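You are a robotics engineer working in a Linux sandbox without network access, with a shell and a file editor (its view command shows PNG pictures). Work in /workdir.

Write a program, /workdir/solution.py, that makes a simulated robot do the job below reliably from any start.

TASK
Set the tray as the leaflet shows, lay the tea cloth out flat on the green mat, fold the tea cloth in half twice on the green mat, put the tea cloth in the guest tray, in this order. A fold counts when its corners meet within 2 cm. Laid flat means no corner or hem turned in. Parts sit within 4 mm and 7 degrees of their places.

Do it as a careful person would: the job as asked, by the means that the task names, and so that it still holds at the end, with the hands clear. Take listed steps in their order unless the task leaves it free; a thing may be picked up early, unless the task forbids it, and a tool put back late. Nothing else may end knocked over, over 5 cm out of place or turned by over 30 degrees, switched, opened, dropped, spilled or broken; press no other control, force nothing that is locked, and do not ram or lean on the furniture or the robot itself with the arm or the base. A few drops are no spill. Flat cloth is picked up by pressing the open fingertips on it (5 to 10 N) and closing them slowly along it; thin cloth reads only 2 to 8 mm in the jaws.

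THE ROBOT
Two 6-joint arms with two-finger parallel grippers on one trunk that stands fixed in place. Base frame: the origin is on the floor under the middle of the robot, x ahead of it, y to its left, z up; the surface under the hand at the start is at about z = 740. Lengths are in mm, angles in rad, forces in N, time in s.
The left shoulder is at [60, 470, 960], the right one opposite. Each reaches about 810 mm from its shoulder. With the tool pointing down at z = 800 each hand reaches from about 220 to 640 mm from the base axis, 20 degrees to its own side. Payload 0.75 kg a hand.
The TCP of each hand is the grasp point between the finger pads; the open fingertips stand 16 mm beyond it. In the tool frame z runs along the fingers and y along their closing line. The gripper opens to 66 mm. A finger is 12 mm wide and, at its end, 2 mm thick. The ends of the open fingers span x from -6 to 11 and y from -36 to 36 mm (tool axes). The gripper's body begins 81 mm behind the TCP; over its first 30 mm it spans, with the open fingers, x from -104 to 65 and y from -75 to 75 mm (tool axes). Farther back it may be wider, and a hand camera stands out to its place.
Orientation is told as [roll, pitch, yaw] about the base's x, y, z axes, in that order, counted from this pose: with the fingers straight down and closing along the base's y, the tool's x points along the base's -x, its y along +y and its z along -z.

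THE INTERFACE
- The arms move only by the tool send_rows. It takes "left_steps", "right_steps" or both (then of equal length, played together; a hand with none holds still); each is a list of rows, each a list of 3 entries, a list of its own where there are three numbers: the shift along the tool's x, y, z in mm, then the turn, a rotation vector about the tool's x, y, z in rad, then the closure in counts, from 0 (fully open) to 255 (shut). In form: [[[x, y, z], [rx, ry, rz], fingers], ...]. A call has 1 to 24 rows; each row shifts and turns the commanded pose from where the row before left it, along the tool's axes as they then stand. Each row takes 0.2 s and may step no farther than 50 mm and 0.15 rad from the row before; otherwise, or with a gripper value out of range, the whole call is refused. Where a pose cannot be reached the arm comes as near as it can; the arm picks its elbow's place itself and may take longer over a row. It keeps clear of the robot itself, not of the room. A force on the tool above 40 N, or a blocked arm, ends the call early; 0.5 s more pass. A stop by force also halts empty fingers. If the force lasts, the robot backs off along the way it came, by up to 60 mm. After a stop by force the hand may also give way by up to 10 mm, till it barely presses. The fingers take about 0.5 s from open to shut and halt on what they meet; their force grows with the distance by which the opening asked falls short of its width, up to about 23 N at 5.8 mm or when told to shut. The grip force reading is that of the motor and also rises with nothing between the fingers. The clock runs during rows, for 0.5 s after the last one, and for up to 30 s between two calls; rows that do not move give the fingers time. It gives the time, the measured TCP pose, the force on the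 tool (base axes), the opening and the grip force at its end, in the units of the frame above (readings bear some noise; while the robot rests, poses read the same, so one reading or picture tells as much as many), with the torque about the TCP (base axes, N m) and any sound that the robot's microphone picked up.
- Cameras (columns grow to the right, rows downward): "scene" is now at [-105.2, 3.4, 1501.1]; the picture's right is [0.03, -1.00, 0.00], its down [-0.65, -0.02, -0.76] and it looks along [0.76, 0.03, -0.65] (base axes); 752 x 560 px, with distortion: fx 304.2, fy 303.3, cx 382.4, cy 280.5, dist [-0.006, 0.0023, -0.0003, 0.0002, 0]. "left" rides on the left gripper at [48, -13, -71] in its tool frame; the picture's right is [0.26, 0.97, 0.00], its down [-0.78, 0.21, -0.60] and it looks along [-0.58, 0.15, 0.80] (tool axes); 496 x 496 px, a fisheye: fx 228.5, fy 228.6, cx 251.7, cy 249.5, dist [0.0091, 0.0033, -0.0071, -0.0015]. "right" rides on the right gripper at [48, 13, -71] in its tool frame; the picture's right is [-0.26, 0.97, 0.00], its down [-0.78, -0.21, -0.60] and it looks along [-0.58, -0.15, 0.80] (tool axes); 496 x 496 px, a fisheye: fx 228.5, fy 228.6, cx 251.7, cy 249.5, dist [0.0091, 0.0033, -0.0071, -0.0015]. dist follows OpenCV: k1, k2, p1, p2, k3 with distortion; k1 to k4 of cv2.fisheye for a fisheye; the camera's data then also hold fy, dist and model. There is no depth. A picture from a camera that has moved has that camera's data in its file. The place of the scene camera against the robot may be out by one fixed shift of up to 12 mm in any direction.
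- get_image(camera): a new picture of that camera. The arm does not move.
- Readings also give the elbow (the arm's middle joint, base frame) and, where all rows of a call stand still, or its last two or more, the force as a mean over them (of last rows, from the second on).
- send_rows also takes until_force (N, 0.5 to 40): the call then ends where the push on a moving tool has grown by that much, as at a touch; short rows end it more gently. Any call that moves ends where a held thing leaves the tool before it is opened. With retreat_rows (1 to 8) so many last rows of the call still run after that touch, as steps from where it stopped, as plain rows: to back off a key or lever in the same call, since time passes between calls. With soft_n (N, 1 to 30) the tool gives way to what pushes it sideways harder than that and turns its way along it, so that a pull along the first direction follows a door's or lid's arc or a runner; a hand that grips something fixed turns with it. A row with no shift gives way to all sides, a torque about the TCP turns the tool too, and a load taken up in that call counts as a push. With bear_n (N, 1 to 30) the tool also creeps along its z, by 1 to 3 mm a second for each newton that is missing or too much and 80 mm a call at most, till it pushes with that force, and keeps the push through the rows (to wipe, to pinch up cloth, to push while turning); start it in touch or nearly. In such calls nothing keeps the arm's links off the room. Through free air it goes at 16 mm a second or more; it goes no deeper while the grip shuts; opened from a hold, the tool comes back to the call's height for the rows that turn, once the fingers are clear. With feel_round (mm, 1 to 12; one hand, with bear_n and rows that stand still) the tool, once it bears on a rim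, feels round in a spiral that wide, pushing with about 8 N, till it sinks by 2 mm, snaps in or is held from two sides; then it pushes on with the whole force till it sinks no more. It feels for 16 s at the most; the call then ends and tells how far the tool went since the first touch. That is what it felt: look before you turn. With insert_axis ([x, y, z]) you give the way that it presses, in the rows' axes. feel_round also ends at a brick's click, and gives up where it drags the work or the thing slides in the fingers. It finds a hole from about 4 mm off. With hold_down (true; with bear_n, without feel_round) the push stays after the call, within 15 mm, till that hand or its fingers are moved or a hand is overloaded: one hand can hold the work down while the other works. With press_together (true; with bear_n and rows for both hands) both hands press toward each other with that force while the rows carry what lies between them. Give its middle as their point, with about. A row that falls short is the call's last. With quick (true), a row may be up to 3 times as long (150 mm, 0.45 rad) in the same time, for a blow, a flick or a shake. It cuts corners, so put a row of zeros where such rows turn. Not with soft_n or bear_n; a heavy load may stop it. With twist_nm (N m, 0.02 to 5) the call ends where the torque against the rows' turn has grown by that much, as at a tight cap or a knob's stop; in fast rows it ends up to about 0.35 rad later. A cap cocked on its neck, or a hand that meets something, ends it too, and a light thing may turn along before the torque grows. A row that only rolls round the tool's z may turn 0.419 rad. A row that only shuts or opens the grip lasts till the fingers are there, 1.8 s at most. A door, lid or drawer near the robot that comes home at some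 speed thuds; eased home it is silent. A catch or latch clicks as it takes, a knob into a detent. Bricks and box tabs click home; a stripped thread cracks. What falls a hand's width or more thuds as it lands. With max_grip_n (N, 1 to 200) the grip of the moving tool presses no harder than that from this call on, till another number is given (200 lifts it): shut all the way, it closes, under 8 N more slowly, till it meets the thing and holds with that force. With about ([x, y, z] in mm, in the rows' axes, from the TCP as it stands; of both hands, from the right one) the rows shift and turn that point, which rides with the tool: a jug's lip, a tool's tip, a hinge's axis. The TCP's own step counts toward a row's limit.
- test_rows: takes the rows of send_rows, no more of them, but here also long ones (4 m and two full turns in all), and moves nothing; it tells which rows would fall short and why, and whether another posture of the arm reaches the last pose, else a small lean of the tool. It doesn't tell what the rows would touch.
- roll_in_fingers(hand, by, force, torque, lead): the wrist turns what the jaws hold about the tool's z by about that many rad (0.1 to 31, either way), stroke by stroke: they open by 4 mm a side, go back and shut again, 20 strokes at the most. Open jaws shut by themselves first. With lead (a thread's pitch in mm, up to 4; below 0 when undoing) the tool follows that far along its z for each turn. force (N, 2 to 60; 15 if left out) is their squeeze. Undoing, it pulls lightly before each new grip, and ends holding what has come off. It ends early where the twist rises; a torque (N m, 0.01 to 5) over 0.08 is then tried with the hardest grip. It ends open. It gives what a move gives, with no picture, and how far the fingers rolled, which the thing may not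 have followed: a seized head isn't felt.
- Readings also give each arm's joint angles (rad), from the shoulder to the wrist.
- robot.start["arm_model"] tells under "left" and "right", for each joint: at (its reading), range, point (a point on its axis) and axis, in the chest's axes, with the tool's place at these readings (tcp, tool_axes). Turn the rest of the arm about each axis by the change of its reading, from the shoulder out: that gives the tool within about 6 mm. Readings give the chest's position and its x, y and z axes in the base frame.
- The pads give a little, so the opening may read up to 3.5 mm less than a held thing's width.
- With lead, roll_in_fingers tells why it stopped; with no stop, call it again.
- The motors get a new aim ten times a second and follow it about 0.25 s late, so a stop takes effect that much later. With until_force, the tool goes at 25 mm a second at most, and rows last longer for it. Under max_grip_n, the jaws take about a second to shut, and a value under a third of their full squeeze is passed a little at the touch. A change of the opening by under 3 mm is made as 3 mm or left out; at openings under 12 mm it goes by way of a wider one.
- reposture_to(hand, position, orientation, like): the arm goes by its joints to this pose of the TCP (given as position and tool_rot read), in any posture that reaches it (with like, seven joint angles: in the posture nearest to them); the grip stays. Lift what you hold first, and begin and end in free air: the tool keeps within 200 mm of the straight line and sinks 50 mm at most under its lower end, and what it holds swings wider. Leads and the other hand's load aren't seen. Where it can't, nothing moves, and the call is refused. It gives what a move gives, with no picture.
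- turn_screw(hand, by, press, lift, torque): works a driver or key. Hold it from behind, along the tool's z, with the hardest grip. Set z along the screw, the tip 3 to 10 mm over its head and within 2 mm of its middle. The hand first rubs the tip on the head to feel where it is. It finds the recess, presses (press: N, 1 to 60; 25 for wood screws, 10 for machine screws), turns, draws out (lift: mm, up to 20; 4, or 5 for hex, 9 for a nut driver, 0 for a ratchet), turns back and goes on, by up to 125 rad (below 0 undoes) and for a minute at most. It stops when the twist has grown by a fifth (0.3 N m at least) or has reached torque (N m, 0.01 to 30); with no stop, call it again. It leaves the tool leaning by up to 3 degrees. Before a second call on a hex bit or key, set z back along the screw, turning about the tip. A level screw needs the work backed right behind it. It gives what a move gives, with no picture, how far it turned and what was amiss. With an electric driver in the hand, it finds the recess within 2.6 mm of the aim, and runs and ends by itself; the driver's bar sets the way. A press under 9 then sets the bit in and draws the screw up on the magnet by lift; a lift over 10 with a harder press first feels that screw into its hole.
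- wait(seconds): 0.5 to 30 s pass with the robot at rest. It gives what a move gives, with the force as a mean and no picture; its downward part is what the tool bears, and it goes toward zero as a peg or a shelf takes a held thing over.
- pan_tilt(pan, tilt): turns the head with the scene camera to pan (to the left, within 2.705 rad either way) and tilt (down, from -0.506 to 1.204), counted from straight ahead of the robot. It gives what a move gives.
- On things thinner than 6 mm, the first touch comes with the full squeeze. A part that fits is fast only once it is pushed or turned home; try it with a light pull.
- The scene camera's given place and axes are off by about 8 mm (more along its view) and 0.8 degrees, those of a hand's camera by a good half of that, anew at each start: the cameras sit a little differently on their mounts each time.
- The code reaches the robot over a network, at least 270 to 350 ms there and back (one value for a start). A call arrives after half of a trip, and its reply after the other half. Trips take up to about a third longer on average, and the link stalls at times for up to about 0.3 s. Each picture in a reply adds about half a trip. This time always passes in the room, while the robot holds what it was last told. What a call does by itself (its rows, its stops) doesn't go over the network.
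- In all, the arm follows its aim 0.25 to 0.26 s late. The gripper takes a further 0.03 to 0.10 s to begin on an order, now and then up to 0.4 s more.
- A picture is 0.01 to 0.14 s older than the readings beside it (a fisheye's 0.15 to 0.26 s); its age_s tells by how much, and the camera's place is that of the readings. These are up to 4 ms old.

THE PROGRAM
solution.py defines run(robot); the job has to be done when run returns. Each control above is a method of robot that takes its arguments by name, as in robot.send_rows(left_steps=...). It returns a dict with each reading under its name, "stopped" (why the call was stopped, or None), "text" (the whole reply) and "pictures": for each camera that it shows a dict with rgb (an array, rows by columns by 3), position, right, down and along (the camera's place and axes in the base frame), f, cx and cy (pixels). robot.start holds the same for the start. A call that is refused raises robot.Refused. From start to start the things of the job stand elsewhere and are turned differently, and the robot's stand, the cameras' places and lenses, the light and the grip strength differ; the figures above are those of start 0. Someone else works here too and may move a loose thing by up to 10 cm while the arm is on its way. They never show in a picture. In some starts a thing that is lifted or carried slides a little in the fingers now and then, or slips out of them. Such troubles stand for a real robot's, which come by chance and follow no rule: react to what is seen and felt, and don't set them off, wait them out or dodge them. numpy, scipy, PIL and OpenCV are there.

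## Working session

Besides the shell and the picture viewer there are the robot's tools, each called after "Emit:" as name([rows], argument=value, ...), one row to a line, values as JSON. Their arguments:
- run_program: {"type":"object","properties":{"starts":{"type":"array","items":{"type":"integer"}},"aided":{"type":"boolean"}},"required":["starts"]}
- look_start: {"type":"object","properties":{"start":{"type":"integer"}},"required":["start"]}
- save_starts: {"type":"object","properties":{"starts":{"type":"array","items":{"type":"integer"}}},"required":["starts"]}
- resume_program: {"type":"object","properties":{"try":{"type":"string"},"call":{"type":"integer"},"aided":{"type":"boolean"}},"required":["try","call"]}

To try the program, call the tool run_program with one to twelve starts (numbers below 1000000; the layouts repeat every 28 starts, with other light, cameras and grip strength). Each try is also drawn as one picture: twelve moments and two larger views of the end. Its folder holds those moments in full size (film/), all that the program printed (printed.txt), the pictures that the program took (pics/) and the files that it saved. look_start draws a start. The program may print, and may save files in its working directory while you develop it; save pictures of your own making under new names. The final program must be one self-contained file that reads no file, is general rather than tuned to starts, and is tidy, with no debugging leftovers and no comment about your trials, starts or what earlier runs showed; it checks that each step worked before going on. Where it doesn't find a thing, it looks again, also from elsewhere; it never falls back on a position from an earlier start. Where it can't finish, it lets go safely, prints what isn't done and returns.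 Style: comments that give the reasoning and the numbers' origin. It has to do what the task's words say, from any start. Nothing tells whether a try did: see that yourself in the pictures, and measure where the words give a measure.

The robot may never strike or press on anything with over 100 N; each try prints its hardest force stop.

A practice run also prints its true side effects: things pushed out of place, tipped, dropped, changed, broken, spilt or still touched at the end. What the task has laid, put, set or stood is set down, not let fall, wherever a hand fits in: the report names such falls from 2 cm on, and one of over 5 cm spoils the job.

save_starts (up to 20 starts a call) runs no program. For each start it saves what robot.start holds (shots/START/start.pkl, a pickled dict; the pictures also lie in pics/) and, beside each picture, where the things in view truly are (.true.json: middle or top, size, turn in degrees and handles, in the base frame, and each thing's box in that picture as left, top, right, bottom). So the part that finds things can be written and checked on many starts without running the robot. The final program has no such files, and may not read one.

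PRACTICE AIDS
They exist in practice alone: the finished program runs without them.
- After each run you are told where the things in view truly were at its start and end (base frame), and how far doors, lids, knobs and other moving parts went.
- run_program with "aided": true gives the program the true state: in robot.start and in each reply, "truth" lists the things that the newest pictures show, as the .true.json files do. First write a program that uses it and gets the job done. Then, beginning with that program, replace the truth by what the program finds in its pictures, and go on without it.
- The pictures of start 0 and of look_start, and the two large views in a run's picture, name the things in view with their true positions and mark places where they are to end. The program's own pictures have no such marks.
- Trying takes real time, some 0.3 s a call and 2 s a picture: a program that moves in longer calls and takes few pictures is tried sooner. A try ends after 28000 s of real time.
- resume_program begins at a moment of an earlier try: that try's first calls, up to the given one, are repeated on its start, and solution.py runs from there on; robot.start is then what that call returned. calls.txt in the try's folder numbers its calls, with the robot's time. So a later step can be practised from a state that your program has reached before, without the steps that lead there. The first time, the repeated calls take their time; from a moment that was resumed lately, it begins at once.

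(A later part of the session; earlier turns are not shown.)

```bash
cd /workdir; cat src/80_cloth.py src/84_folding.py src/86_cloth.py
```

```text
# ------------------------------------------------------ handling the cloth

PINCH_FORCE = 7.0       # N on the open fingertips; the task says 5 to 10
CORNER_GRIP = 42.0      # openings to pinch from: narrow at a corner, to gather little,
WIDE_GRIP = 58.0        # and wide where it is crumpled, so that all layers buckle
CORNER_TILT = 0.3       # keeps the grippers' bodies apart at the two ends of a hem
# How a hanging strip comes down taut while its foot stays put, from a catenary that
# friction just holds: the hand's way ahead and its height, as shares of the length.
LAYING = np.array([[0, 1.05], [0.17, 0.93], [0.35, 0.82], [0.52, 0.69], [0.68, 0.54], [0.8, 0.41],
                   [0.88, 0.29], [0.94, 0.18], [0.98, 0.08], [1, 0]])


def rising(start, end):
    """Stations from one to another, up first and across later."""
    shares = np.arange(1, 7)[:, None] / 6
    return start + shares ** np.array([1.5, 1.5, 0.8, 1.5, 1.5])[:len(start)] * (end - start)


def laying(start, end, length):
    """Stations that lay down what hangs by that length. What the way has beyond the length
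    is used up early: brushing over the mat turns the hem backward, so that it can't tuck in."""
    way = norm((end - start)[:2])
    brushed = np.minimum(np.linspace(0, 2.2, len(LAYING)), 1) * max(way - length, 0)
    ahead = LAYING[:, 0] * length + brushed
    stations = start + (ahead / ahead[-1])[:, None] * (end - start)
    stations[:, 2] = end[2] + LAYING[:, 1] * length
    return stations


def upper(axes):
    """The way from a leaning hand's middle to its upper finger; nil if both are level."""
    return axes[:, 1] * np.clip(axes[2, 1] / 0.4, -1, 1)


class Pair:
    """Both hands as they hold one line of the cloth. A station is that line's middle (x, y, z),
    its bearing from the right hand to the left, and its length."""

    def __init__(self, arms, room, poses, upright=False):
        self.arms, self.room = arms, room
        left, right = (poses[hand][0] for hand in HANDS)
        self.start = np.r_[(left + right) / 2, bearing(left - right), norm((left - right)[:2])]
        self.axes = {hand: tool_axes(yaw_of(axes), CORNER_TILT) if upright else axes
                     for hand, (_, axes) in poses.items()}

    def station(self, xy, z, turned=0.0):
        return np.r_[xy, z, self.start[3] + turned, self.start[4]]

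    def paths(self, stations, leans=0.0):
        """The hands' poses at the stations, leaning back by so much; None if they can't reach or would meet."""
        paths = {hand: [] for hand in HANDS}
        for (x, y, z, angle, span), lean in zip(stations, np.broadcast_to(leans, len(stations))):
            swing = turn(-lean * at(heading(angle), 0.0)) @ about_z(angle - self.start[3])
            poses = [self.arms.swung(hand, at([x, y] + SIDE[hand] * span / 2 * heading(angle), z),
                                     swing @ self.axes[hand]) for hand in HANDS]
            if not all(poses) or hands_apart(poses) < 0 or min(self.room.clearance(pose, 0.0) for pose in poses) < 3:
                return None
            for hand, pose in zip(HANDS, poses):
                paths[hand].append(pose)
        return paths

    def go(self, stations, speed, leans=0.0, **options):
        paths = self.paths(stations, leans)
        if paths is None:
            raise Trouble("the hands can't reach where the cloth has to go")
        self.arms.move(paths, speed, **options)


class ClothHands:
    """Looking at the cloth, pinching it, stroking it and letting it go."""

    def __init__(self, arms, room):
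        self.arms, self.room = arms, room
        self.mat, self.tray = arms.calibration.value["mat"], arms.calibration.value["tray"]

    def survey(self):
        """The cloth's outline from the scene camera, with the hands out of the way."""
        self.arms.park()
        scene = self.arms.look("scene")
        self.room.find_leaflet(scene, self.mat)
        self.room.find_basket(scene, self.tray)
        shape = Shape.seen(scene, self.mat[:2], (560, 1300))
        if shape is None:
            raise Trouble("the tea cloth is not to be seen")
        return shape

    def free_width(self):
        """The stretch of y over which the mat is free of the basket."""
        ys = self.mat[1] + np.arange(-200.0, 201.0, 2.0)
        xs = self.mat[0] + np.arange(-170.0, 171.0, 20.0)
        free = self.room.beside("basket", np.stack(np.meshgrid(xs, ys), -1)).min(1) > 0
        return ys[0], ys[np.argmin(np.r_[free, False]) - 1]

    def margin(self, points):
        """How far points lie inside the mat and off the basket."""
        return min((MAT_SIZE / 2 - abs(local(self.mat, points))).min(), self.room.beside("basket", points).min())

    def fits(self, hand, pose, opening):
        return pose is not None and self.arms.reaches(hand, pose) and self.room.clearance(pose, opening) > 2

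    def come_over(self, poses, opening):
        """To low poses; from afar by way of a height that clears all on the table."""
        paths = {}
        for hand, (point, axes) in poses.items():
            above = None
            if norm((self.arms.pose(hand)[0] - point)[:2]) > 100:
                above = self.arms.swung(hand, at(point + [0, 50 * SIDE[hand], 0], max(point[2], 880.0)), axes)
            paths[hand] = [above or (point, axes), (point, axes)]
        self.arms.move(paths, opening=opening)

    def close_up(self, poses, height, size):
        """Hover over the poses and outline the cloth there with each hand's own camera."""
        self.come_over({hand: self.arms.swung(hand, point + height * UP, axes) or (point + 45 * UP, axes)
                        for hand, (point, axes) in poses.items()}, FULL_OPEN)
        self.arms.grip(poses, [FULL_OPEN])
        return {hand: Shape.seen(self.arms.look(hand), point, size, point[2], size / 400, 1000)
                for hand, (point, _) in poses.items()}

    def touching(self, hand, xy, yaw, opening, liked=0.0):
        """Both fingertips on the cloth round xy, closing across yaw, and tilted as near to `liked` as
        reach and room allow. The tilt is about the closing line, so that both fingers press alike."""
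        floor = TRAY_FLOOR if self.room.beside("tray", xy) < 0 else TABLE
        for tilt in sorted(np.arange(-0.32, 0.86, 0.04), key=lambda tilt: abs(tilt - liked)):
            axes = tool_axes(yaw, tilt)
            # Tilted, a fingertip stands on its corner, 5 mm from its middle.
            point = at(xy, floor) - axes @ np.array([5.0, 0, 0.9]) * np.clip(tilt / 0.15, -1, 1)
            if self.arms.reaches(hand, (point, axes)) and self.arms.joints(hand, (point + 45 * UP, axes)) is not None \
                    and self.room.clearance((point, axes), opening, ["tray"] * (floor > TABLE)) > 4:
                return point, axes
        return None

    def corner_pose(self, hand, shape, corner, yaw, opening=CORNER_GRIP):
        """The pinch nearest to a corner that has both fingertips well on the cloth, or None.
        A pinch far from the tip would crumple it, so a narrow corner is first tried astride."""
        across = left_of(heading(yaw)) * (opening / 2 + 1)
        line = corner.tip + np.arange(-10, 11, 2)[:, None] * left_of(corner.inward)
        for inset in np.arange(22.0, 37.0 if opening == CORNER_GRIP else 80.0, 2.0):
            spots = line + inset * corner.inward
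            margins = np.minimum(shape.depth(spots + across), shape.depth(spots - across))
            if margins.max() > 5.5:
                return self.touching(hand, spots[margins.argmax()], yaw, opening, CORNER_TILT)
        spots = line + 24 * corner.inward
        if opening == CORNER_GRIP and abs(heading(yaw) @ corner.inward) > 0.65:
            return self.touching(hand, spots[shape.depth(spots).argmax()], yaw, opening, CORNER_TILT)
        return None

    def corner_poses(self, hand, shape, corner):
        """The best few pinches. Closing across the corner leaves the least crease; other ways
        serve where reach or room forbid that."""
        poses = []
        for twist in (0.0, 0.4, -0.4, 0.8, -0.8, np.pi / 2):
            for flip in (0.0, np.pi):
                pose = len(poses) < 5 and self.corner_pose(hand, shape, corner, bearing(corner.inward) + twist + flip)
                poses += [pose] if pose else []
        return poses

    def bear_down(self, poses, force):
        """From just above, press the fingertips on the cloth. Returns each aim's height over its pose."""
        self.arms.move({hand: (point - 2 * UP, axes) for hand, (point, axes) in poses.items()}, SLOW, free=False)
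        return {hand: raised - 2 for hand, raised in self.arms.press(poses, force).items()}

    def pinch(self, poses, opening, lift=20.0, within=np.inf):
        """Press the open fingertips on the cloth, close slowly and lift a little. Returns the hands
        that got nothing. within is how far off the hands may come down along their closing lines."""
        arms, aimed = self.arms, poses
        self.come_over({hand: (point + 30 * UP, axes) for hand, (point, axes) in poses.items()}, opening)
        for last in (False, False, True):
            self.bear_down(aimed, PINCH_FORCE)
            off = {hand: (arms.pose(hand)[0] - point) @ axes[:, 1] for hand, (point, axes) in poses.items()}
            aimed = {hand: (point - off[hand] * axes[:, 1], axes) for hand, (point, axes) in aimed.items() if abs(off[hand]) > within}
            if last or not aimed:
                break
            arms.move({hand: (arms.pose(hand)[0] + 4 * UP, axes) for hand, (_, axes) in aimed.items()}, SLOW)
            arms.move({hand: (point + 30 * UP, axes) for hand, (point, axes) in aimed.items()}, 14)
        # Under 12 mm the jaws go by way of a wider opening, so the last step is one jump.
        arms.glide(poses, np.linspace(opening, 14, 9)[1:])
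        arms.grip(poses, [0, 0])
        arms.move({hand: (point + lift * UP, axes) for hand, (point, axes) in poses.items()}, SLOW)
        return [hand for hand in poses if not arms.holds(hand)]

    def pinch_corners(self, corners, poses):
        """Pinch {hand: corner} at about these poses, each placed anew by a close look.
        Returns how far from the tips the hands hold."""
        insets = {}
        for opening in (CORNER_GRIP, WIDE_GRIP):
            for hand, near in self.close_up(poses, 70.0, 180.0).items():
                # A corner that stands up shows elsewhere from here than from the scene camera.
                on_cloth = near is not None and near.depth(poses[hand][0][:2]) > 0
                found = near and (near.nearest(corners[hand].tip, 25 if on_cloth else 45) or corners[hand])
                pose = found and self.corner_pose(hand, near, found, yaw_of(poses[hand][1]), opening)
                if not pose and not on_cloth:
                    raise Trouble("a corner of the tea cloth is not where it was")
                pose = pose or poses[hand]
                poses, insets[hand] = {**poses, hand: pose}, norm(pose[0][:2] - found.tip)
            poses = {hand: poses[hand] for hand in self.pinch(poses, opening)}
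            if not poses:
                return insets
        raise Trouble("a corner of the tea cloth could not be pinched")

    def unpinch(self, hands, opening):
        """The pinch backwards: pressing while the fingers open irons its crease out."""
        poses = {}
        for hand in hands:
            point, axes = self.arms.pose(hand)
            poses[hand] = self.touching(hand, point[:2], yaw_of(axes), opening, CORNER_TILT)
        pressing = {hand: pose for hand, pose in poses.items() if pose}
        if pressing and hands_apart([pressing.get(hand) or self.arms.pose(hand) for hand in HANDS]) > 2:
            self.bear_down(pressing, PINCH_FORCE - 1)
        self.arms.glide(hands, np.r_[np.linspace(14, opening, 6), opening, opening])
        self.back_off(hands)

    def let_go(self, hands):
        self.arms.grip(hands, [32.0])
        self.back_off(hands)

    def slip_off(self, hands):
        """Leaning hands let go: the lower finger stays while the jaws open, then slides out from under."""
        poses = {hand: self.arms.pose(hand) for hand in hands}
        poses = {hand: (point + 7 * upper(axes), axes) for hand, (point, axes) in poses.items()}
        self.arms.move(poses, 4, opening=14.0)
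        self.arms.grip(hands, [14.0])
        # They right themselves as they back away, or the wrists would meet the trunk.
        paths = {hand: [self.arms.swung(hand, point + rise * UP - back * unit(at(axes[:, 2], 0.0)),
                                        turn(righted * unit(np.cross(UP, axes[:, 2]))) @ axes)
                        for back, rise, righted in ((20, 16, 0.12), (33, 48, 0.25), (36, 95, 0.3))]
                 for hand, (point, axes) in poses.items()}
        for legs, opening in ((slice(0, 1), 14.0), (slice(1, 3), (14.0, 60.0))):
            self.arms.move({hand: [pose for pose in path[legs] if pose] for hand, path in paths.items() if any(path[legs])},
                           SLOW, opening)

    def back_off(self, hands):
        self.arms.shift(hands, lambda axes: (12 * UP, 20 * UP - 50 * axes[:, 2]), 14)

    def stroking(self, hand, points):
        """The poses of a stroke with shut fingers through these points, or None."""
        yaw = bearing(np.mean(points, 0) - SHOULDER[hand][:2])
        farthest = max(points, key=lambda xy: norm(xy - SHOULDER[hand][:2]))
        for yaw in (yaw, yaw + 0.6, yaw - 0.6):
            pose = self.touching(hand, farthest, yaw, 0.0)
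            if pose:
                path = [(pose[0] + at(xy - farthest, 0.0), pose[1]) for xy in points]
                if all(self.fits(hand, pose, 0.0) for pose in path):
                    return path
        return None

    def stroke(self, paths):
        """Press shut fingertips on the cloth and slide them: the cloth clings to them more than to the mat."""
        starts = {hand: path[0] for hand, path in paths.items()}
        self.come_over({hand: (point + 35 * UP, axes) for hand, (point, axes) in starts.items()}, 0.0)
        heights = self.bear_down(starts, PINCH_FORCE)
        self.arms.move({hand: [(point + (heights[hand] - 1) * UP, axes) for point, axes in path]
                        for hand, path in paths.items()}, SLOW, free=False)
        self.back_off(paths)


# ----------------------------------------------------------------- folding
# A strip's or a packet's place has its x from the first crease to the hems. The crease
# lies toward the robot, so the strip runs from right to left.

HALF = CLOTH / 2
LOWEST_LEAN = 0.73      # leaning further, a gripper's body would meet the table
FOLD_GRIP = 49.0        # the cloth buckles in steps of a sixth of 100 mm; this takes three of them
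FOLD_HANG = HALF - 16   # what hangs below the fingertips from a pinched fold line
FOLD_INSET = 17.0       # from an edge to the middle of the 12 mm wide fingertips
CREASE_GRIP = 40.0      # one finger on the mat, the other two steps into the cloth
< truncated lines 268-395 >
...r entry in (50, 44, 38):
            path = [(scooping(corner + a * along - depth * left_of(along), height, yaw + turned, opening), opening)
                    for a, depth, height, turned, opening in
                    ((entry, -14, 35, 0.2, SCOOP_GRIP), (entry, -10, 3, 0.2, SCOOP_GRIP), (entry, 19, 3, 0.2, SCOOP_GRIP),
                     (entry, 19, 4, 0.2, COMB_GRIP), (25, 19, 5, 0.0, COMB_GRIP))]
            if all(self.fits("right", pose, opening) and hands_apart([holder, pose]) > -2 for pose, opening in path):
                return path
        return None

    def can_pick(self, place):
        """Whether the hands can take the right end of a strip that lies there."""
        end, corner = rectangle(place, (HALF, CLOTH))[:2]
        found = self.crease_pose(end, place[2])
        holder = found and self.lifted(*found, place[2])[-1]
        return bool(holder and self.scoop_path(world(np.r_[corner, place[2]], DRAWN_IN), holder, place[2]))

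    def slide_for_pick(self, place):
        """Stroke the strip, with a hand on each end, to the nearest place where it can be picked."""
        def way(goal):
            return norm(rectangle(goal, (HALF, CLOTH)) - rectangle(place, (HALF, CLOTH))).max()

        goals = [np.r_[self.mat[:2] + [x, y], yaw] for x in range(-120, 81, 10) for y in range(-80, 81, 10)
                 for yaw in np.arange(-1.6, 0.31, 0.1)]
        # It arrives some 6 mm off. Where the mat is narrow, a corner may lie beside it for this while.
        for least in (5, -15, -40):
            room = [goal for goal in goals if self.margin(outline_of(goal, (HALF, CLOTH))) > least
                    and self.room.distance(at(outline_of(goal, (HALF, CLOTH)), TABLE), ["deck"]) > 5]
            for goal in sorted(room, key=way):
                if all(self.can_pick(goal + off) for off in ([0, 0, 0], [6, -6, 0])):
                    places = np.linspace(place, goal, 5)
                    paths = {hand: self.stroking(hand, [world(p, [-10, SIDE[hand] * (HALF - 35)]) for p in places])
                             for hand in HANDS}
                    if all(paths.values()):
                        return self.stroke(paths)
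        raise Trouble("the mat leaves no place for the second fold within reach")

    def pick_end(self, place):
        """Take the strip's right end with both hands. Returns the left hand's tilt."""
        arms, yaw = self.arms, place[2]
        out, along = heading(yaw), left_of(heading(yaw))
        end, corner = rectangle(place, (HALF, CLOTH))[:2]
        for depth in DEPTHS:
            near = self.close_up({"left": self.crease_pose(end, yaw)[0]}, 70.0, 180.0)["left"]
            found = near and self.crease_pose(near.outmost(-out - along, end, 30), yaw, depth)
            if not found:
                raise Trouble("the end of the crease is not where it was")
            pinch, tilt = found
            self.come_over({"left": (pinch[0] + 30 * UP, pinch[1])}, CREASE_GRIP)
            self.bear_down({"left": pinch}, 4.0)
            arms.glide(["left"], np.linspace(CREASE_GRIP, 14, 6)[1:])
            arms.grip(["left"], [0, 0])
            # A thick bunch holds more of the upper layer than of the lower, and would skew them.
            if 0.6 < arms.opening["left"] < 6.5:
                break
            self.unpinch(["left"], CREASE_GRIP)
        else:
            raise Trouble("the crease could not be pinched")
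        corner = world(np.r_[corner, yaw], DRAWN_IN)
        looking = scooping(corner - 24 * out - 50 * along, 40, yaw, SCOOP_GRIP)
        self.come_over({"right": looking}, SCOOP_GRIP)
        arms.move({"left": self.lifted(pinch, tilt, yaw)}, SLOW)
        for _ in range(2):
            if arms.holds("left") and self.scoop(corner, yaw):
                return tilt
            arms.move({"right": looking}, SLOW)
        arms.move({"left": [self.lifted(pinch, tilt, yaw)[0], (pinch[0] + 8 * UP, pinch[1])]}, SLOW)
        self.unpinch(["left"], CREASE_GRIP)
        raise Trouble("the strip's corners could not be gripped together")

    def scoop(self, corner, yaw):
        """The right hand grips the two corners that lie about there. Returns whether it has both."""
        arms = self.arms
        arms.grip(["right"], [SCOOP_GRIP])
        near = Shape.seen(arms.look("right"), corner, 160.0, TABLE + 3, 0.5, 500)
        path = near and self.scoop_path(near.outmost(about_z(yaw)[:2, :2] @ [0.5, -1], corner, 50), arms.pose("left"), yaw)
        if not path:
            return False
        (above, _), (beside, _), (under, _), (narrow, _), (end, _) = path
        arms.move({"right": [above, beside, under]}, SLOW)
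        arms.move({"right": narrow}, 3, opening=(SCOOP_GRIP, COMB_GRIP))       # the lower finger stays where it is
        arms.move({"right": end}, 5)
        arms.grip(["right"], [0, 0])
        if arms.opening["right"] > 2.15:        # one layer alone reads under 2 mm
            return True
        arms.move({"right": (end[0] + upper(end[1]) * (SCOOP_GRIP - COMB_GRIP) / 2, end[1])}, 4, opening=(12.0, SCOOP_GRIP))
        arms.shift(["right"], lambda axes: [-35 * left_of(heading(yaw)) @ np.eye(2, 3)], SLOW)
        return False

    def end_poses(self, stations, tilt):
        """Both hands at the strip's end; None if they don't fit. A station is the right hand's x, y and
        height, the strip's yaw, and how far (0 to 1) the strip has turned from level to hanging."""
        paths = {hand: [] for hand in HANDS}
        for x, y, height, yaw, hang in stations:
            point = np.array([x, y, TABLE + height])
            # The left hand holds 12 mm nearer to the end, and turns with the crease.
            beside = about_z(yaw) @ [-END_SPAN, -12 * np.cos(hang * np.pi / 2), 12 * np.sin(hang * np.pi / 2)]
            poses = [self.arms.swung("left", point + beside, on_crease(yaw, tilt + 0.9 * hang, 0.15 * (1 - hang))),
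                     self.arms.swung("right", point, scooping(point, 0, yaw, 0)[1])]
            if not all(poses) or hands_apart(poses) < 0 or min(self.room.clearance(pose, 0.0) for pose in poses) < 3:
                return None
            for hand, pose in zip(HANDS, poses):
                paths[hand].append(pose)
        return paths

    def carry_end(self, stations, tilt, speed):
        paths = self.end_poses(stations, tilt)
        if paths is None:
            raise Trouble("the hands can't reach where the strip has to go")
        self.arms.move(paths, speed)

    @staticmethod
    def laying_foot(foot, aside):
        """Stations from the hang until half of the strip lies with its free corners at the place foot.
        The layer that touches first would slide out past the other; a brush that goes aside, toward
        the hems, holds it back."""
        ways = [(-38 - aside, -91, END_HANG + 15), (-38 - 0.7 * aside, -66, END_HANG - 6), (-38, -15, END_HANG - 20),
                (-33, 55, 0.82 * END_HANG), (-38, 109, 0.69 * END_HANG), (-38, 164, 140)]
        return [(*world(foot, way[:2]), way[2], foot[2], 1.0) for way in ways]

    @staticmethod
    def folding_back(foot, shares):
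        """Stations on the quarter circle that brings the held corners onto those at foot."""
        return [(*world(foot, [END_TAB[0], HALF - (HALF - END_TAB[1]) * np.sin(share * np.pi / 2)]),
                 12 + 123 * np.cos(share * np.pi / 2), foot[2], 1 - share) for share in shares]

    def foot_place(self, tilt):
        """Where to lay the free corners: on the mat, and with every station within reach."""
        feet = [np.r_[self.mat[:2] + [x, y], yaw] for x in range(-30, 161, 15) for y in range(-155, 41, 10)
                for yaw in np.arange(-1.2, 0.61, 0.15)]
        for foot in sorted(feet, key=lambda foot: norm(foot[:2] - [485, -100]) + 200 * abs(foot[2])):
            packet = np.r_[world(foot, [-HALF / 2, HALF / 2]), foot[2]]
            leaving = scooping(world(foot, END_TAB + [60, 0]), 12, foot[2], 14.0)
            if self.margin(outline_of(packet, (HALF + 10, HALF + 10))) > 12 and self.fits("right", leaving, 14.0) and self.end_poses(
                    self.laying_foot(foot, 70.0) + self.folding_back(foot + [10, 0, 0], (0.5, 1)), tilt):
                return foot
        raise Trouble("the mat leaves no place for the second fold within reach")

    def second_fold(self, place):
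        arms = self.arms
        tilt = self.pick_end(place)
        goal = self.foot_place(tilt)
        start = np.r_[arms.pose("right")[0][:2], place[2]]
        self.carry_end([(*world(start, way[:2]), way[2], place[2], hang) for *way, hang in
                        ((25, 0, 70, 0.3), (35, 0, 140, 0.7), (35, 15, 220, 1), (35, 35, END_HANG + 25, 1))], tilt, 12)
        # One layer reads about 1 mm, two read over 2.
        if arms.opening["right"] < 1.6:
            raise Trouble("the right hand has not got both corners")
        for aside in ASIDE:
            stations = self.laying_foot(goal, aside)
            self.carry_end([np.add(stations[0], [0, 30, 15, 0, 0]), stations[0]], tilt, 16)
            arms.grip(HANDS, [0] * 4)       # the swinging dies away
            self.carry_end(stations[1:], tilt, 12)
            foot = self.see_foot(goal)
            self.carry_end(self.folding_back(foot, (0, 0.22, 0.44)), tilt, SLOW)
            arms.grip(HANDS, [0])
            corners = self.see_corners(arms.look("right"), foot)
            if norm(corners[0] - corners[1]) < 17 or aside == ASIDE[-1]:
                break
            self.carry_end([np.add(station, [0, 0, 15, 0, 0]) for station in stations[:1:-1]], tilt, 16)
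        foot[:2] = corners.mean(0)
        self.carry_end(self.folding_back(foot, (0.6, 0.78, 0.89, 1)), tilt, SLOW)
        # Drawn out backward, the lower finger would drag the upper half along. Sideways it
        # can't, because the left hand still holds the crease.
        point, axes = arms.pose("right")
        arms.move({"right": (point + 7 * upper(axes), axes)}, 4, opening=14.0)
        arms.grip(["right"], [14.0])
        arms.shift(["right"], lambda axes: [about_z(foot[2]) @ way for way in ([25, 0, 0], [48, -8, 0], [48, -40, 40])], SLOW)
        self.let_go(["left"])
        return foot

    def see_foot(self, goal):
        """The place of the strip's free corners, from the scene camera."""
        shape = Shape.seen(self.arms.look("scene"), world(goal, [-HALF / 2, 0]), 320.0, least_area=3000)
        if shape is None:
            raise Trouble("the strip's free end is not to be seen")
        out, along = heading(goal[2]), left_of(heading(goal[2]))
        end, corner = (shape.outmost(s * out - along, world(goal, [(s - 1) * HALF / 2, 0]), 80) for s in (-1, 1))
        if abs(norm(corner - end) - HALF) > 30:
            raise Trouble("the strip's free end does not lie flat")
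        return np.r_[corner, bearing(corner - end)]

    @staticmethod
    def see_corners(view, foot):
        """The two outermost corners of those near the place foot: toward the hems, and toward the end."""
        shape = Shape.seen(view, foot[:2], 120.0, TABLE + 3, 0.4, 300)
        if shape is None:
            raise Trouble("the corners are not to be seen")
        out, along = heading(foot[2]), left_of(heading(foot[2]))
        return np.array([shape.outmost(way, foot[:2], 36) for way in (out - 0.3 * along, 0.3 * out - along)])


ASIDE = (55.0, 70.0, 71.0)
DEPTHS = (11.0, 7.0, 14.0)


# ------------------------------------------------- the cloth from start to end

PACKET_GRIP = 52.0


class Cloth(Folding):

    def packet(self, shape, yaw):
        """The place of a cloth that lies neatly folded twice, turned by about yaw; else None."""
        place = np.r_[shape.place[:2], yaw + wrap(shape.place[2] - yaw, np.pi / 2)]
        self.measured = shape.size, shape.area / HALF ** 2
        return place if (abs(shape.size - 157) < 20).all() and shape.area > 0.85 * HALF ** 2 else None

    def in_tray(self, shape):
        return (abs(local(self.tray, shape.outline) - COMPARTMENT) < COMPARTMENT_SIZE / 2 + 4).all()

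    def into_tray(self, place):
        """Pinch the middle of the first crease, which closes all four layers, and draw the packet
        into the tray with that side ahead."""
        arms, out, yaw = self.arms, heading(place[2]), place[2] - np.pi / 2
        middle = world(place, [-HALF / 2, 0])
        pose = self.touching("right", middle + 16 * out, yaw, PACKET_GRIP, -0.2)
        near = pose and self.close_up({"right": pose}, 70.0, 180.0)["right"]
        pose = near and self.touching("right", near.inside(middle, out, 16), yaw, PACKET_GRIP, -0.2)
        if not pose:
            raise Trouble("there is no room to pinch the folded cloth")
        if self.pinch({"right": pose}, PACKET_GRIP, 25.0) or arms.opening["right"] < 2:
            raise Trouble("the folded cloth could not be pinched")
        start, box = pose[0][:2], np.r_[world(self.tray, COMPARTMENT), self.tray[2]]
        turned = wrap(box[2] - yaw - 1) + 1

        def station(xy, height, share, lean):
            axes = turn(at(lean * heading(box[2]), 0.0)) @ tool_axes(yaw + share * turned, -0.2 * (1 - share))
            pose = arms.swung("right", at(xy, TABLE + height), axes)
            if not self.fits("right", pose, 14.0):
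                raise Trouble("the way into the tray is not free")
            return pose

        before = world(box, [0, 140])
        arms.move({"right": [station(start + share * (before - start), height, turning, lean)
                             for share, height, turning, lean in CARRY]
                   + [station(world(box, [0, y]), height, 1, lean) for y, height, lean in STOW]}, 10)
        self.slip_off(["right"])
        return box[2] + np.pi / 2

    def fold_and_stow(self):
        """Each round looks at the cloth and takes the next step. A fold that has gone awry is
        opened again by laying the cloth out anew."""
        folds, yaw = 0, 0.0
        for _ in range(ROUNDS):
            try:
                shape = self.survey()
                packet = self.packet(shape, yaw) if folds == 2 else None
                strip = self.strip(shape) if folds else None
                if packet is not None and self.in_tray(shape):
                    return
                if packet is not None:
                    yaw = self.into_tray(packet)
                elif strip is None:
                    folds = 0
                    shape = self.spread()
                    folds = 1
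                    self.first_fold(shape)
                elif self.can_pick(strip):
                    yaw = self.second_fold(strip)[2]
                    folds = 2
                else:
                    self.slide_for_pick(strip)
            except Trouble as trouble:
                self.recover(trouble)
        raise Trouble("the tea cloth is not folded and in the tray")


ROUNDS = 16
CARRY = ((0.3, 35, 0.4, 0.0), (0.65, 45, 0.8, 0.2), (1.0, 55, 1.0, 0.45))
STOW = ((60, 60, 0.6), (-10, 45, 0.72), (-52, 24, 0.72))
```

```bash
cd /workdir; sed -n 1,145p src/84_folding.py
```

```text
# ----------------------------------------------------------------- folding
# A strip's or a packet's place has its x from the first crease to the hems. The crease
# lies toward the robot, so the strip runs from right to left.

HALF = CLOTH / 2
LOWEST_LEAN = 0.73      # leaning further, a gripper's body would meet the table
FOLD_GRIP = 49.0        # the cloth buckles in steps of a sixth of 100 mm; this takes three of them
FOLD_HANG = HALF - 16   # what hangs below the fingertips from a pinched fold line
FOLD_INSET = 17.0       # from an edge to the middle of the 12 mm wide fingertips
CREASE_GRIP = 40.0      # one finger on the mat, the other two steps into the cloth
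SCOOP_GRIP, COMB_GRIP = 62.0, 8.0
DRAWN_IN = np.array([-21.0, -9.0])     # how the corners move when the crease is lifted
END_SPAN = 110.0        # between the hands at the strip's end
END_HANG = CLOTH - 28   # what hangs below them
END_TAB = np.array([-25.0, 24.0])       # the right hand's fingertips from the corners that it lays down


def outline_of(place, size):
    """Points round a rectangle."""
    corners = rectangle(place, size)
    return np.linspace(corners, np.roll(corners, -1, 0), 6, endpoint=False).reshape(-1, 2)


def scooping(xy, height, yaw, opening):
    """The right hand leaning low along a strip, with its lower fingertip at xy and that height."""
    axes = about_z(yaw) @ tool_axes(0.0, LOWEST_LEAN, np.pi / 2)
    return at(xy, TABLE + height) + upper(axes) * opening / 2, axes


def on_crease(yaw, tilt, lean):
    """The left hand's axes astride a crease: tilted along it, and leaning back out of the other's way."""
    return about_z(yaw) @ about_y(-lean) @ tool_axes(-np.pi / 2, tilt)


class Folding(Spreading):

    # ---- the first fold
    # Carried corner to corner, so stiff a cloth buckles into a Z. So the hands pinch the fold line
    # itself and lift it: both halves then hang side by side, equally long, and are laid down together.

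    def fold_line(self, tips):
        """The pinches at the middles of the two side hems, whose ends are tips[hand], near one first."""
        poses = {}
        for hand, (near, far) in tips.items():
            inward = left_of(unit(far - near)) * -SIDE[hand]
            poses[hand] = self.touching(hand, (near + far) / 2 + FOLD_INSET * inward, bearing(inward), FOLD_GRIP)
        if not all(poses.values()):
            raise Trouble("there is no room to pinch the fold line")
        return poses

    def see_tips(self, tips, within):
        """Those corners anew, from each hand's own camera."""
        seen = {}
        for hand, ends in tips.items():
            shape = Shape.seen(self.arms.look(hand), ends.mean(0), 420.0, scale=0.7)
            corners = [shape and shape.nearest(end, within) for end in ends]
            if not all(corners):
                raise Trouble("a corner of the tea cloth is not where it was")
            seen[hand] = shape, np.array([corner.tip for corner in corners])
        return seen

    def first_fold(self, shape):
        arms = self.arms
        tips = np.array([corner.tip for corner in shape.square()])
        tips = {"left": tips[[3, 2]], "right": tips[[0, 1]]}
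        self.come_over({hand: arms.swung(hand, point + 120 * UP, axes) for hand, (point, axes) in self.fold_line(tips).items()}, FULL_OPEN)
        arms.grip(HANDS, [FULL_OPEN])
        seen = self.see_tips(tips, 20)
        poses = self.fold_line({hand: ends for hand, (_, ends) in seen.items()})
        for hand, (point, axes) in poses.items():      # the hem is seldom quite straight
            inward = heading(yaw_of(axes))
            poses[hand] = point + at((seen[hand][0].inside(point[:2], inward, FOLD_INSET) - point[:2]), 0.0), axes
        # A pinch that has taken one step of the cloth too many reads over 8 mm, and its fold would miss.
        if self.pinch(poses, FOLD_GRIP, within=1.8) or max(arms.opening.values()) > 5:
            self.unpinch(HANDS, FOLD_GRIP)
            raise Trouble("the fold line could not be pinched evenly")
        pair = Pair(self.arms, self.room, poses)
        turned = wrap(self.mat[2] + np.pi / 2 - pair.start[3])
        low, high = self.free_width()
        # Leaning hands clear the robot's deck from x = 335 on.
        crease = np.array([max(335.0, self.mat[0] - MAT_SIZE[0] / 2 + 25),
                           np.clip(45.0, *sorted([min(low + HALF + 12, (low + high) / 2),
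                                                  max(high - HALF - 12, (low + high) / 2)]))])

        def station(ahead, height):
            return pair.station(crease + ahead * heading(self.mat[2]), TABLE + height, turned)

        # Straight up first, so that both halves are drawn in alike. Then the hands lean back,
        # and the crease comes down flat instead of standing up between the fingers.
        pair.go([pair.station(pair.start[:2], TABLE + 60)], 12)
        self.check_halves(poses)
        pair.go([pair.station(pair.start[:2], TABLE + 165), station(FOLD_HANG + 50, 165), station(FOLD_HANG + 50, 175)], 12, (0, 0.6, 1.3))
        self.arms.grip(HANDS, [0] * 3)
        # The lower half lags behind by the bend under the fingers; a low drag draws it level.
        down = np.r_[laying(station(FOLD_HANG + 50, 0), station(30, 18), FOLD_HANG - 6), [station(22, 9), station(0, 8)]]
        pair.go(down, 10, np.interp(down[:, 2] - TABLE, (18, 60, 150), (LOWEST_LEAN, 1.0, 1.3)))
        self.slip_off(HANDS)

    def check_halves(self, poses):
        pass

    def strip(self, shape):
        """The place of a cloth that lies neatly folded once; else None."""
        place = shape.place + [0, 0, 0 if shape.size[0] < shape.size[1] else -np.pi / 2]
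        place[2] = wrap(place[2] + 0.5, np.pi) - 0.5
        corners = [shape.nearest(point, 25) for point in rectangle(place, (HALF, CLOTH))]
        if not all(corners):
            return None
        # Hems that miss each other by 20 mm make the strip 20 mm longer or 10 mm wider.
        tips = local(place, [corner.tip for corner in corners])
        widths, lengths = tips[[1, 2], 0] - tips[[0, 3], 0], tips[[3, 2], 1] - tips[[0, 1], 1]
        self.measured = widths, lengths
        return place if (abs(widths - 149) < 13).all() and (abs(lengths - 300) < 17).all() else None

    # ---- the second fold
    # Two layers can't be pinched evenly from above. So the left hand lifts the crease's right end,
    # the right hand slides a finger under the corners there, and both lift the strip. They lay its
    # free end down and bring the held end back onto it; that way neither hand has to turn over.

    def crease_pose(self, end, yaw, depth=11.0):
        """The left hand's pinch at a crease's right end, and its tilt; None if out of reach."""
        for inset in (10.0, 20.0, 30.0):
            pose = self.touching("left", world(np.r_[end, yaw], [depth, inset]), yaw - np.pi / 2, CREASE_GRIP, 0.4)
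            if pose:
                return pose, np.arcsin(-pose[1][2, 0])
        return None

    def lifted(self, pinch, tilt, yaw):
        """Where the left hand raises the crease's end to, so that the strip's end slopes down to the corners."""
        return [self.arms.swung("left", pinch[0] + about_z(yaw) @ way,
                                on_crease(yaw, tilt + 0.0025 * way[2], 0.003 * way[2]))
                for way in ([8, 8, 40], [25, 20, 100])]

    def scoop_path(self, corner, holder, yaw):
        """The right hand's poses, with their openings, round the strip's sloping end: from above and
        in where that is high, then nearly shut along it, which combs both layers out to their corners."""
        along = unit(holder[0][:2] - 10 * left_of(heading(yaw)) - corner)
        for entry in (50, 44, 38):
            path = [(scooping(corner + a * along - depth * left_of(along), height, yaw + turned, opening), opening)
                    for a, depth, height, turned, opening in
                    ((entry, -14, 35, 0.2, SCOOP_GRIP), (entry, -10, 3, 0.2, SCOOP_GRIP), (entry, 19, 3, 0.2, SCOOP_GRIP),
                     (entry, 19, 4, 0.2, COMB_GRIP), (25, 19, 5, 0.0, COMB_GRIP))]
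            if all(self.fits("right", pose, opening) and hands_apart([holder, pose]) > -2 for pose, opening in path):
```

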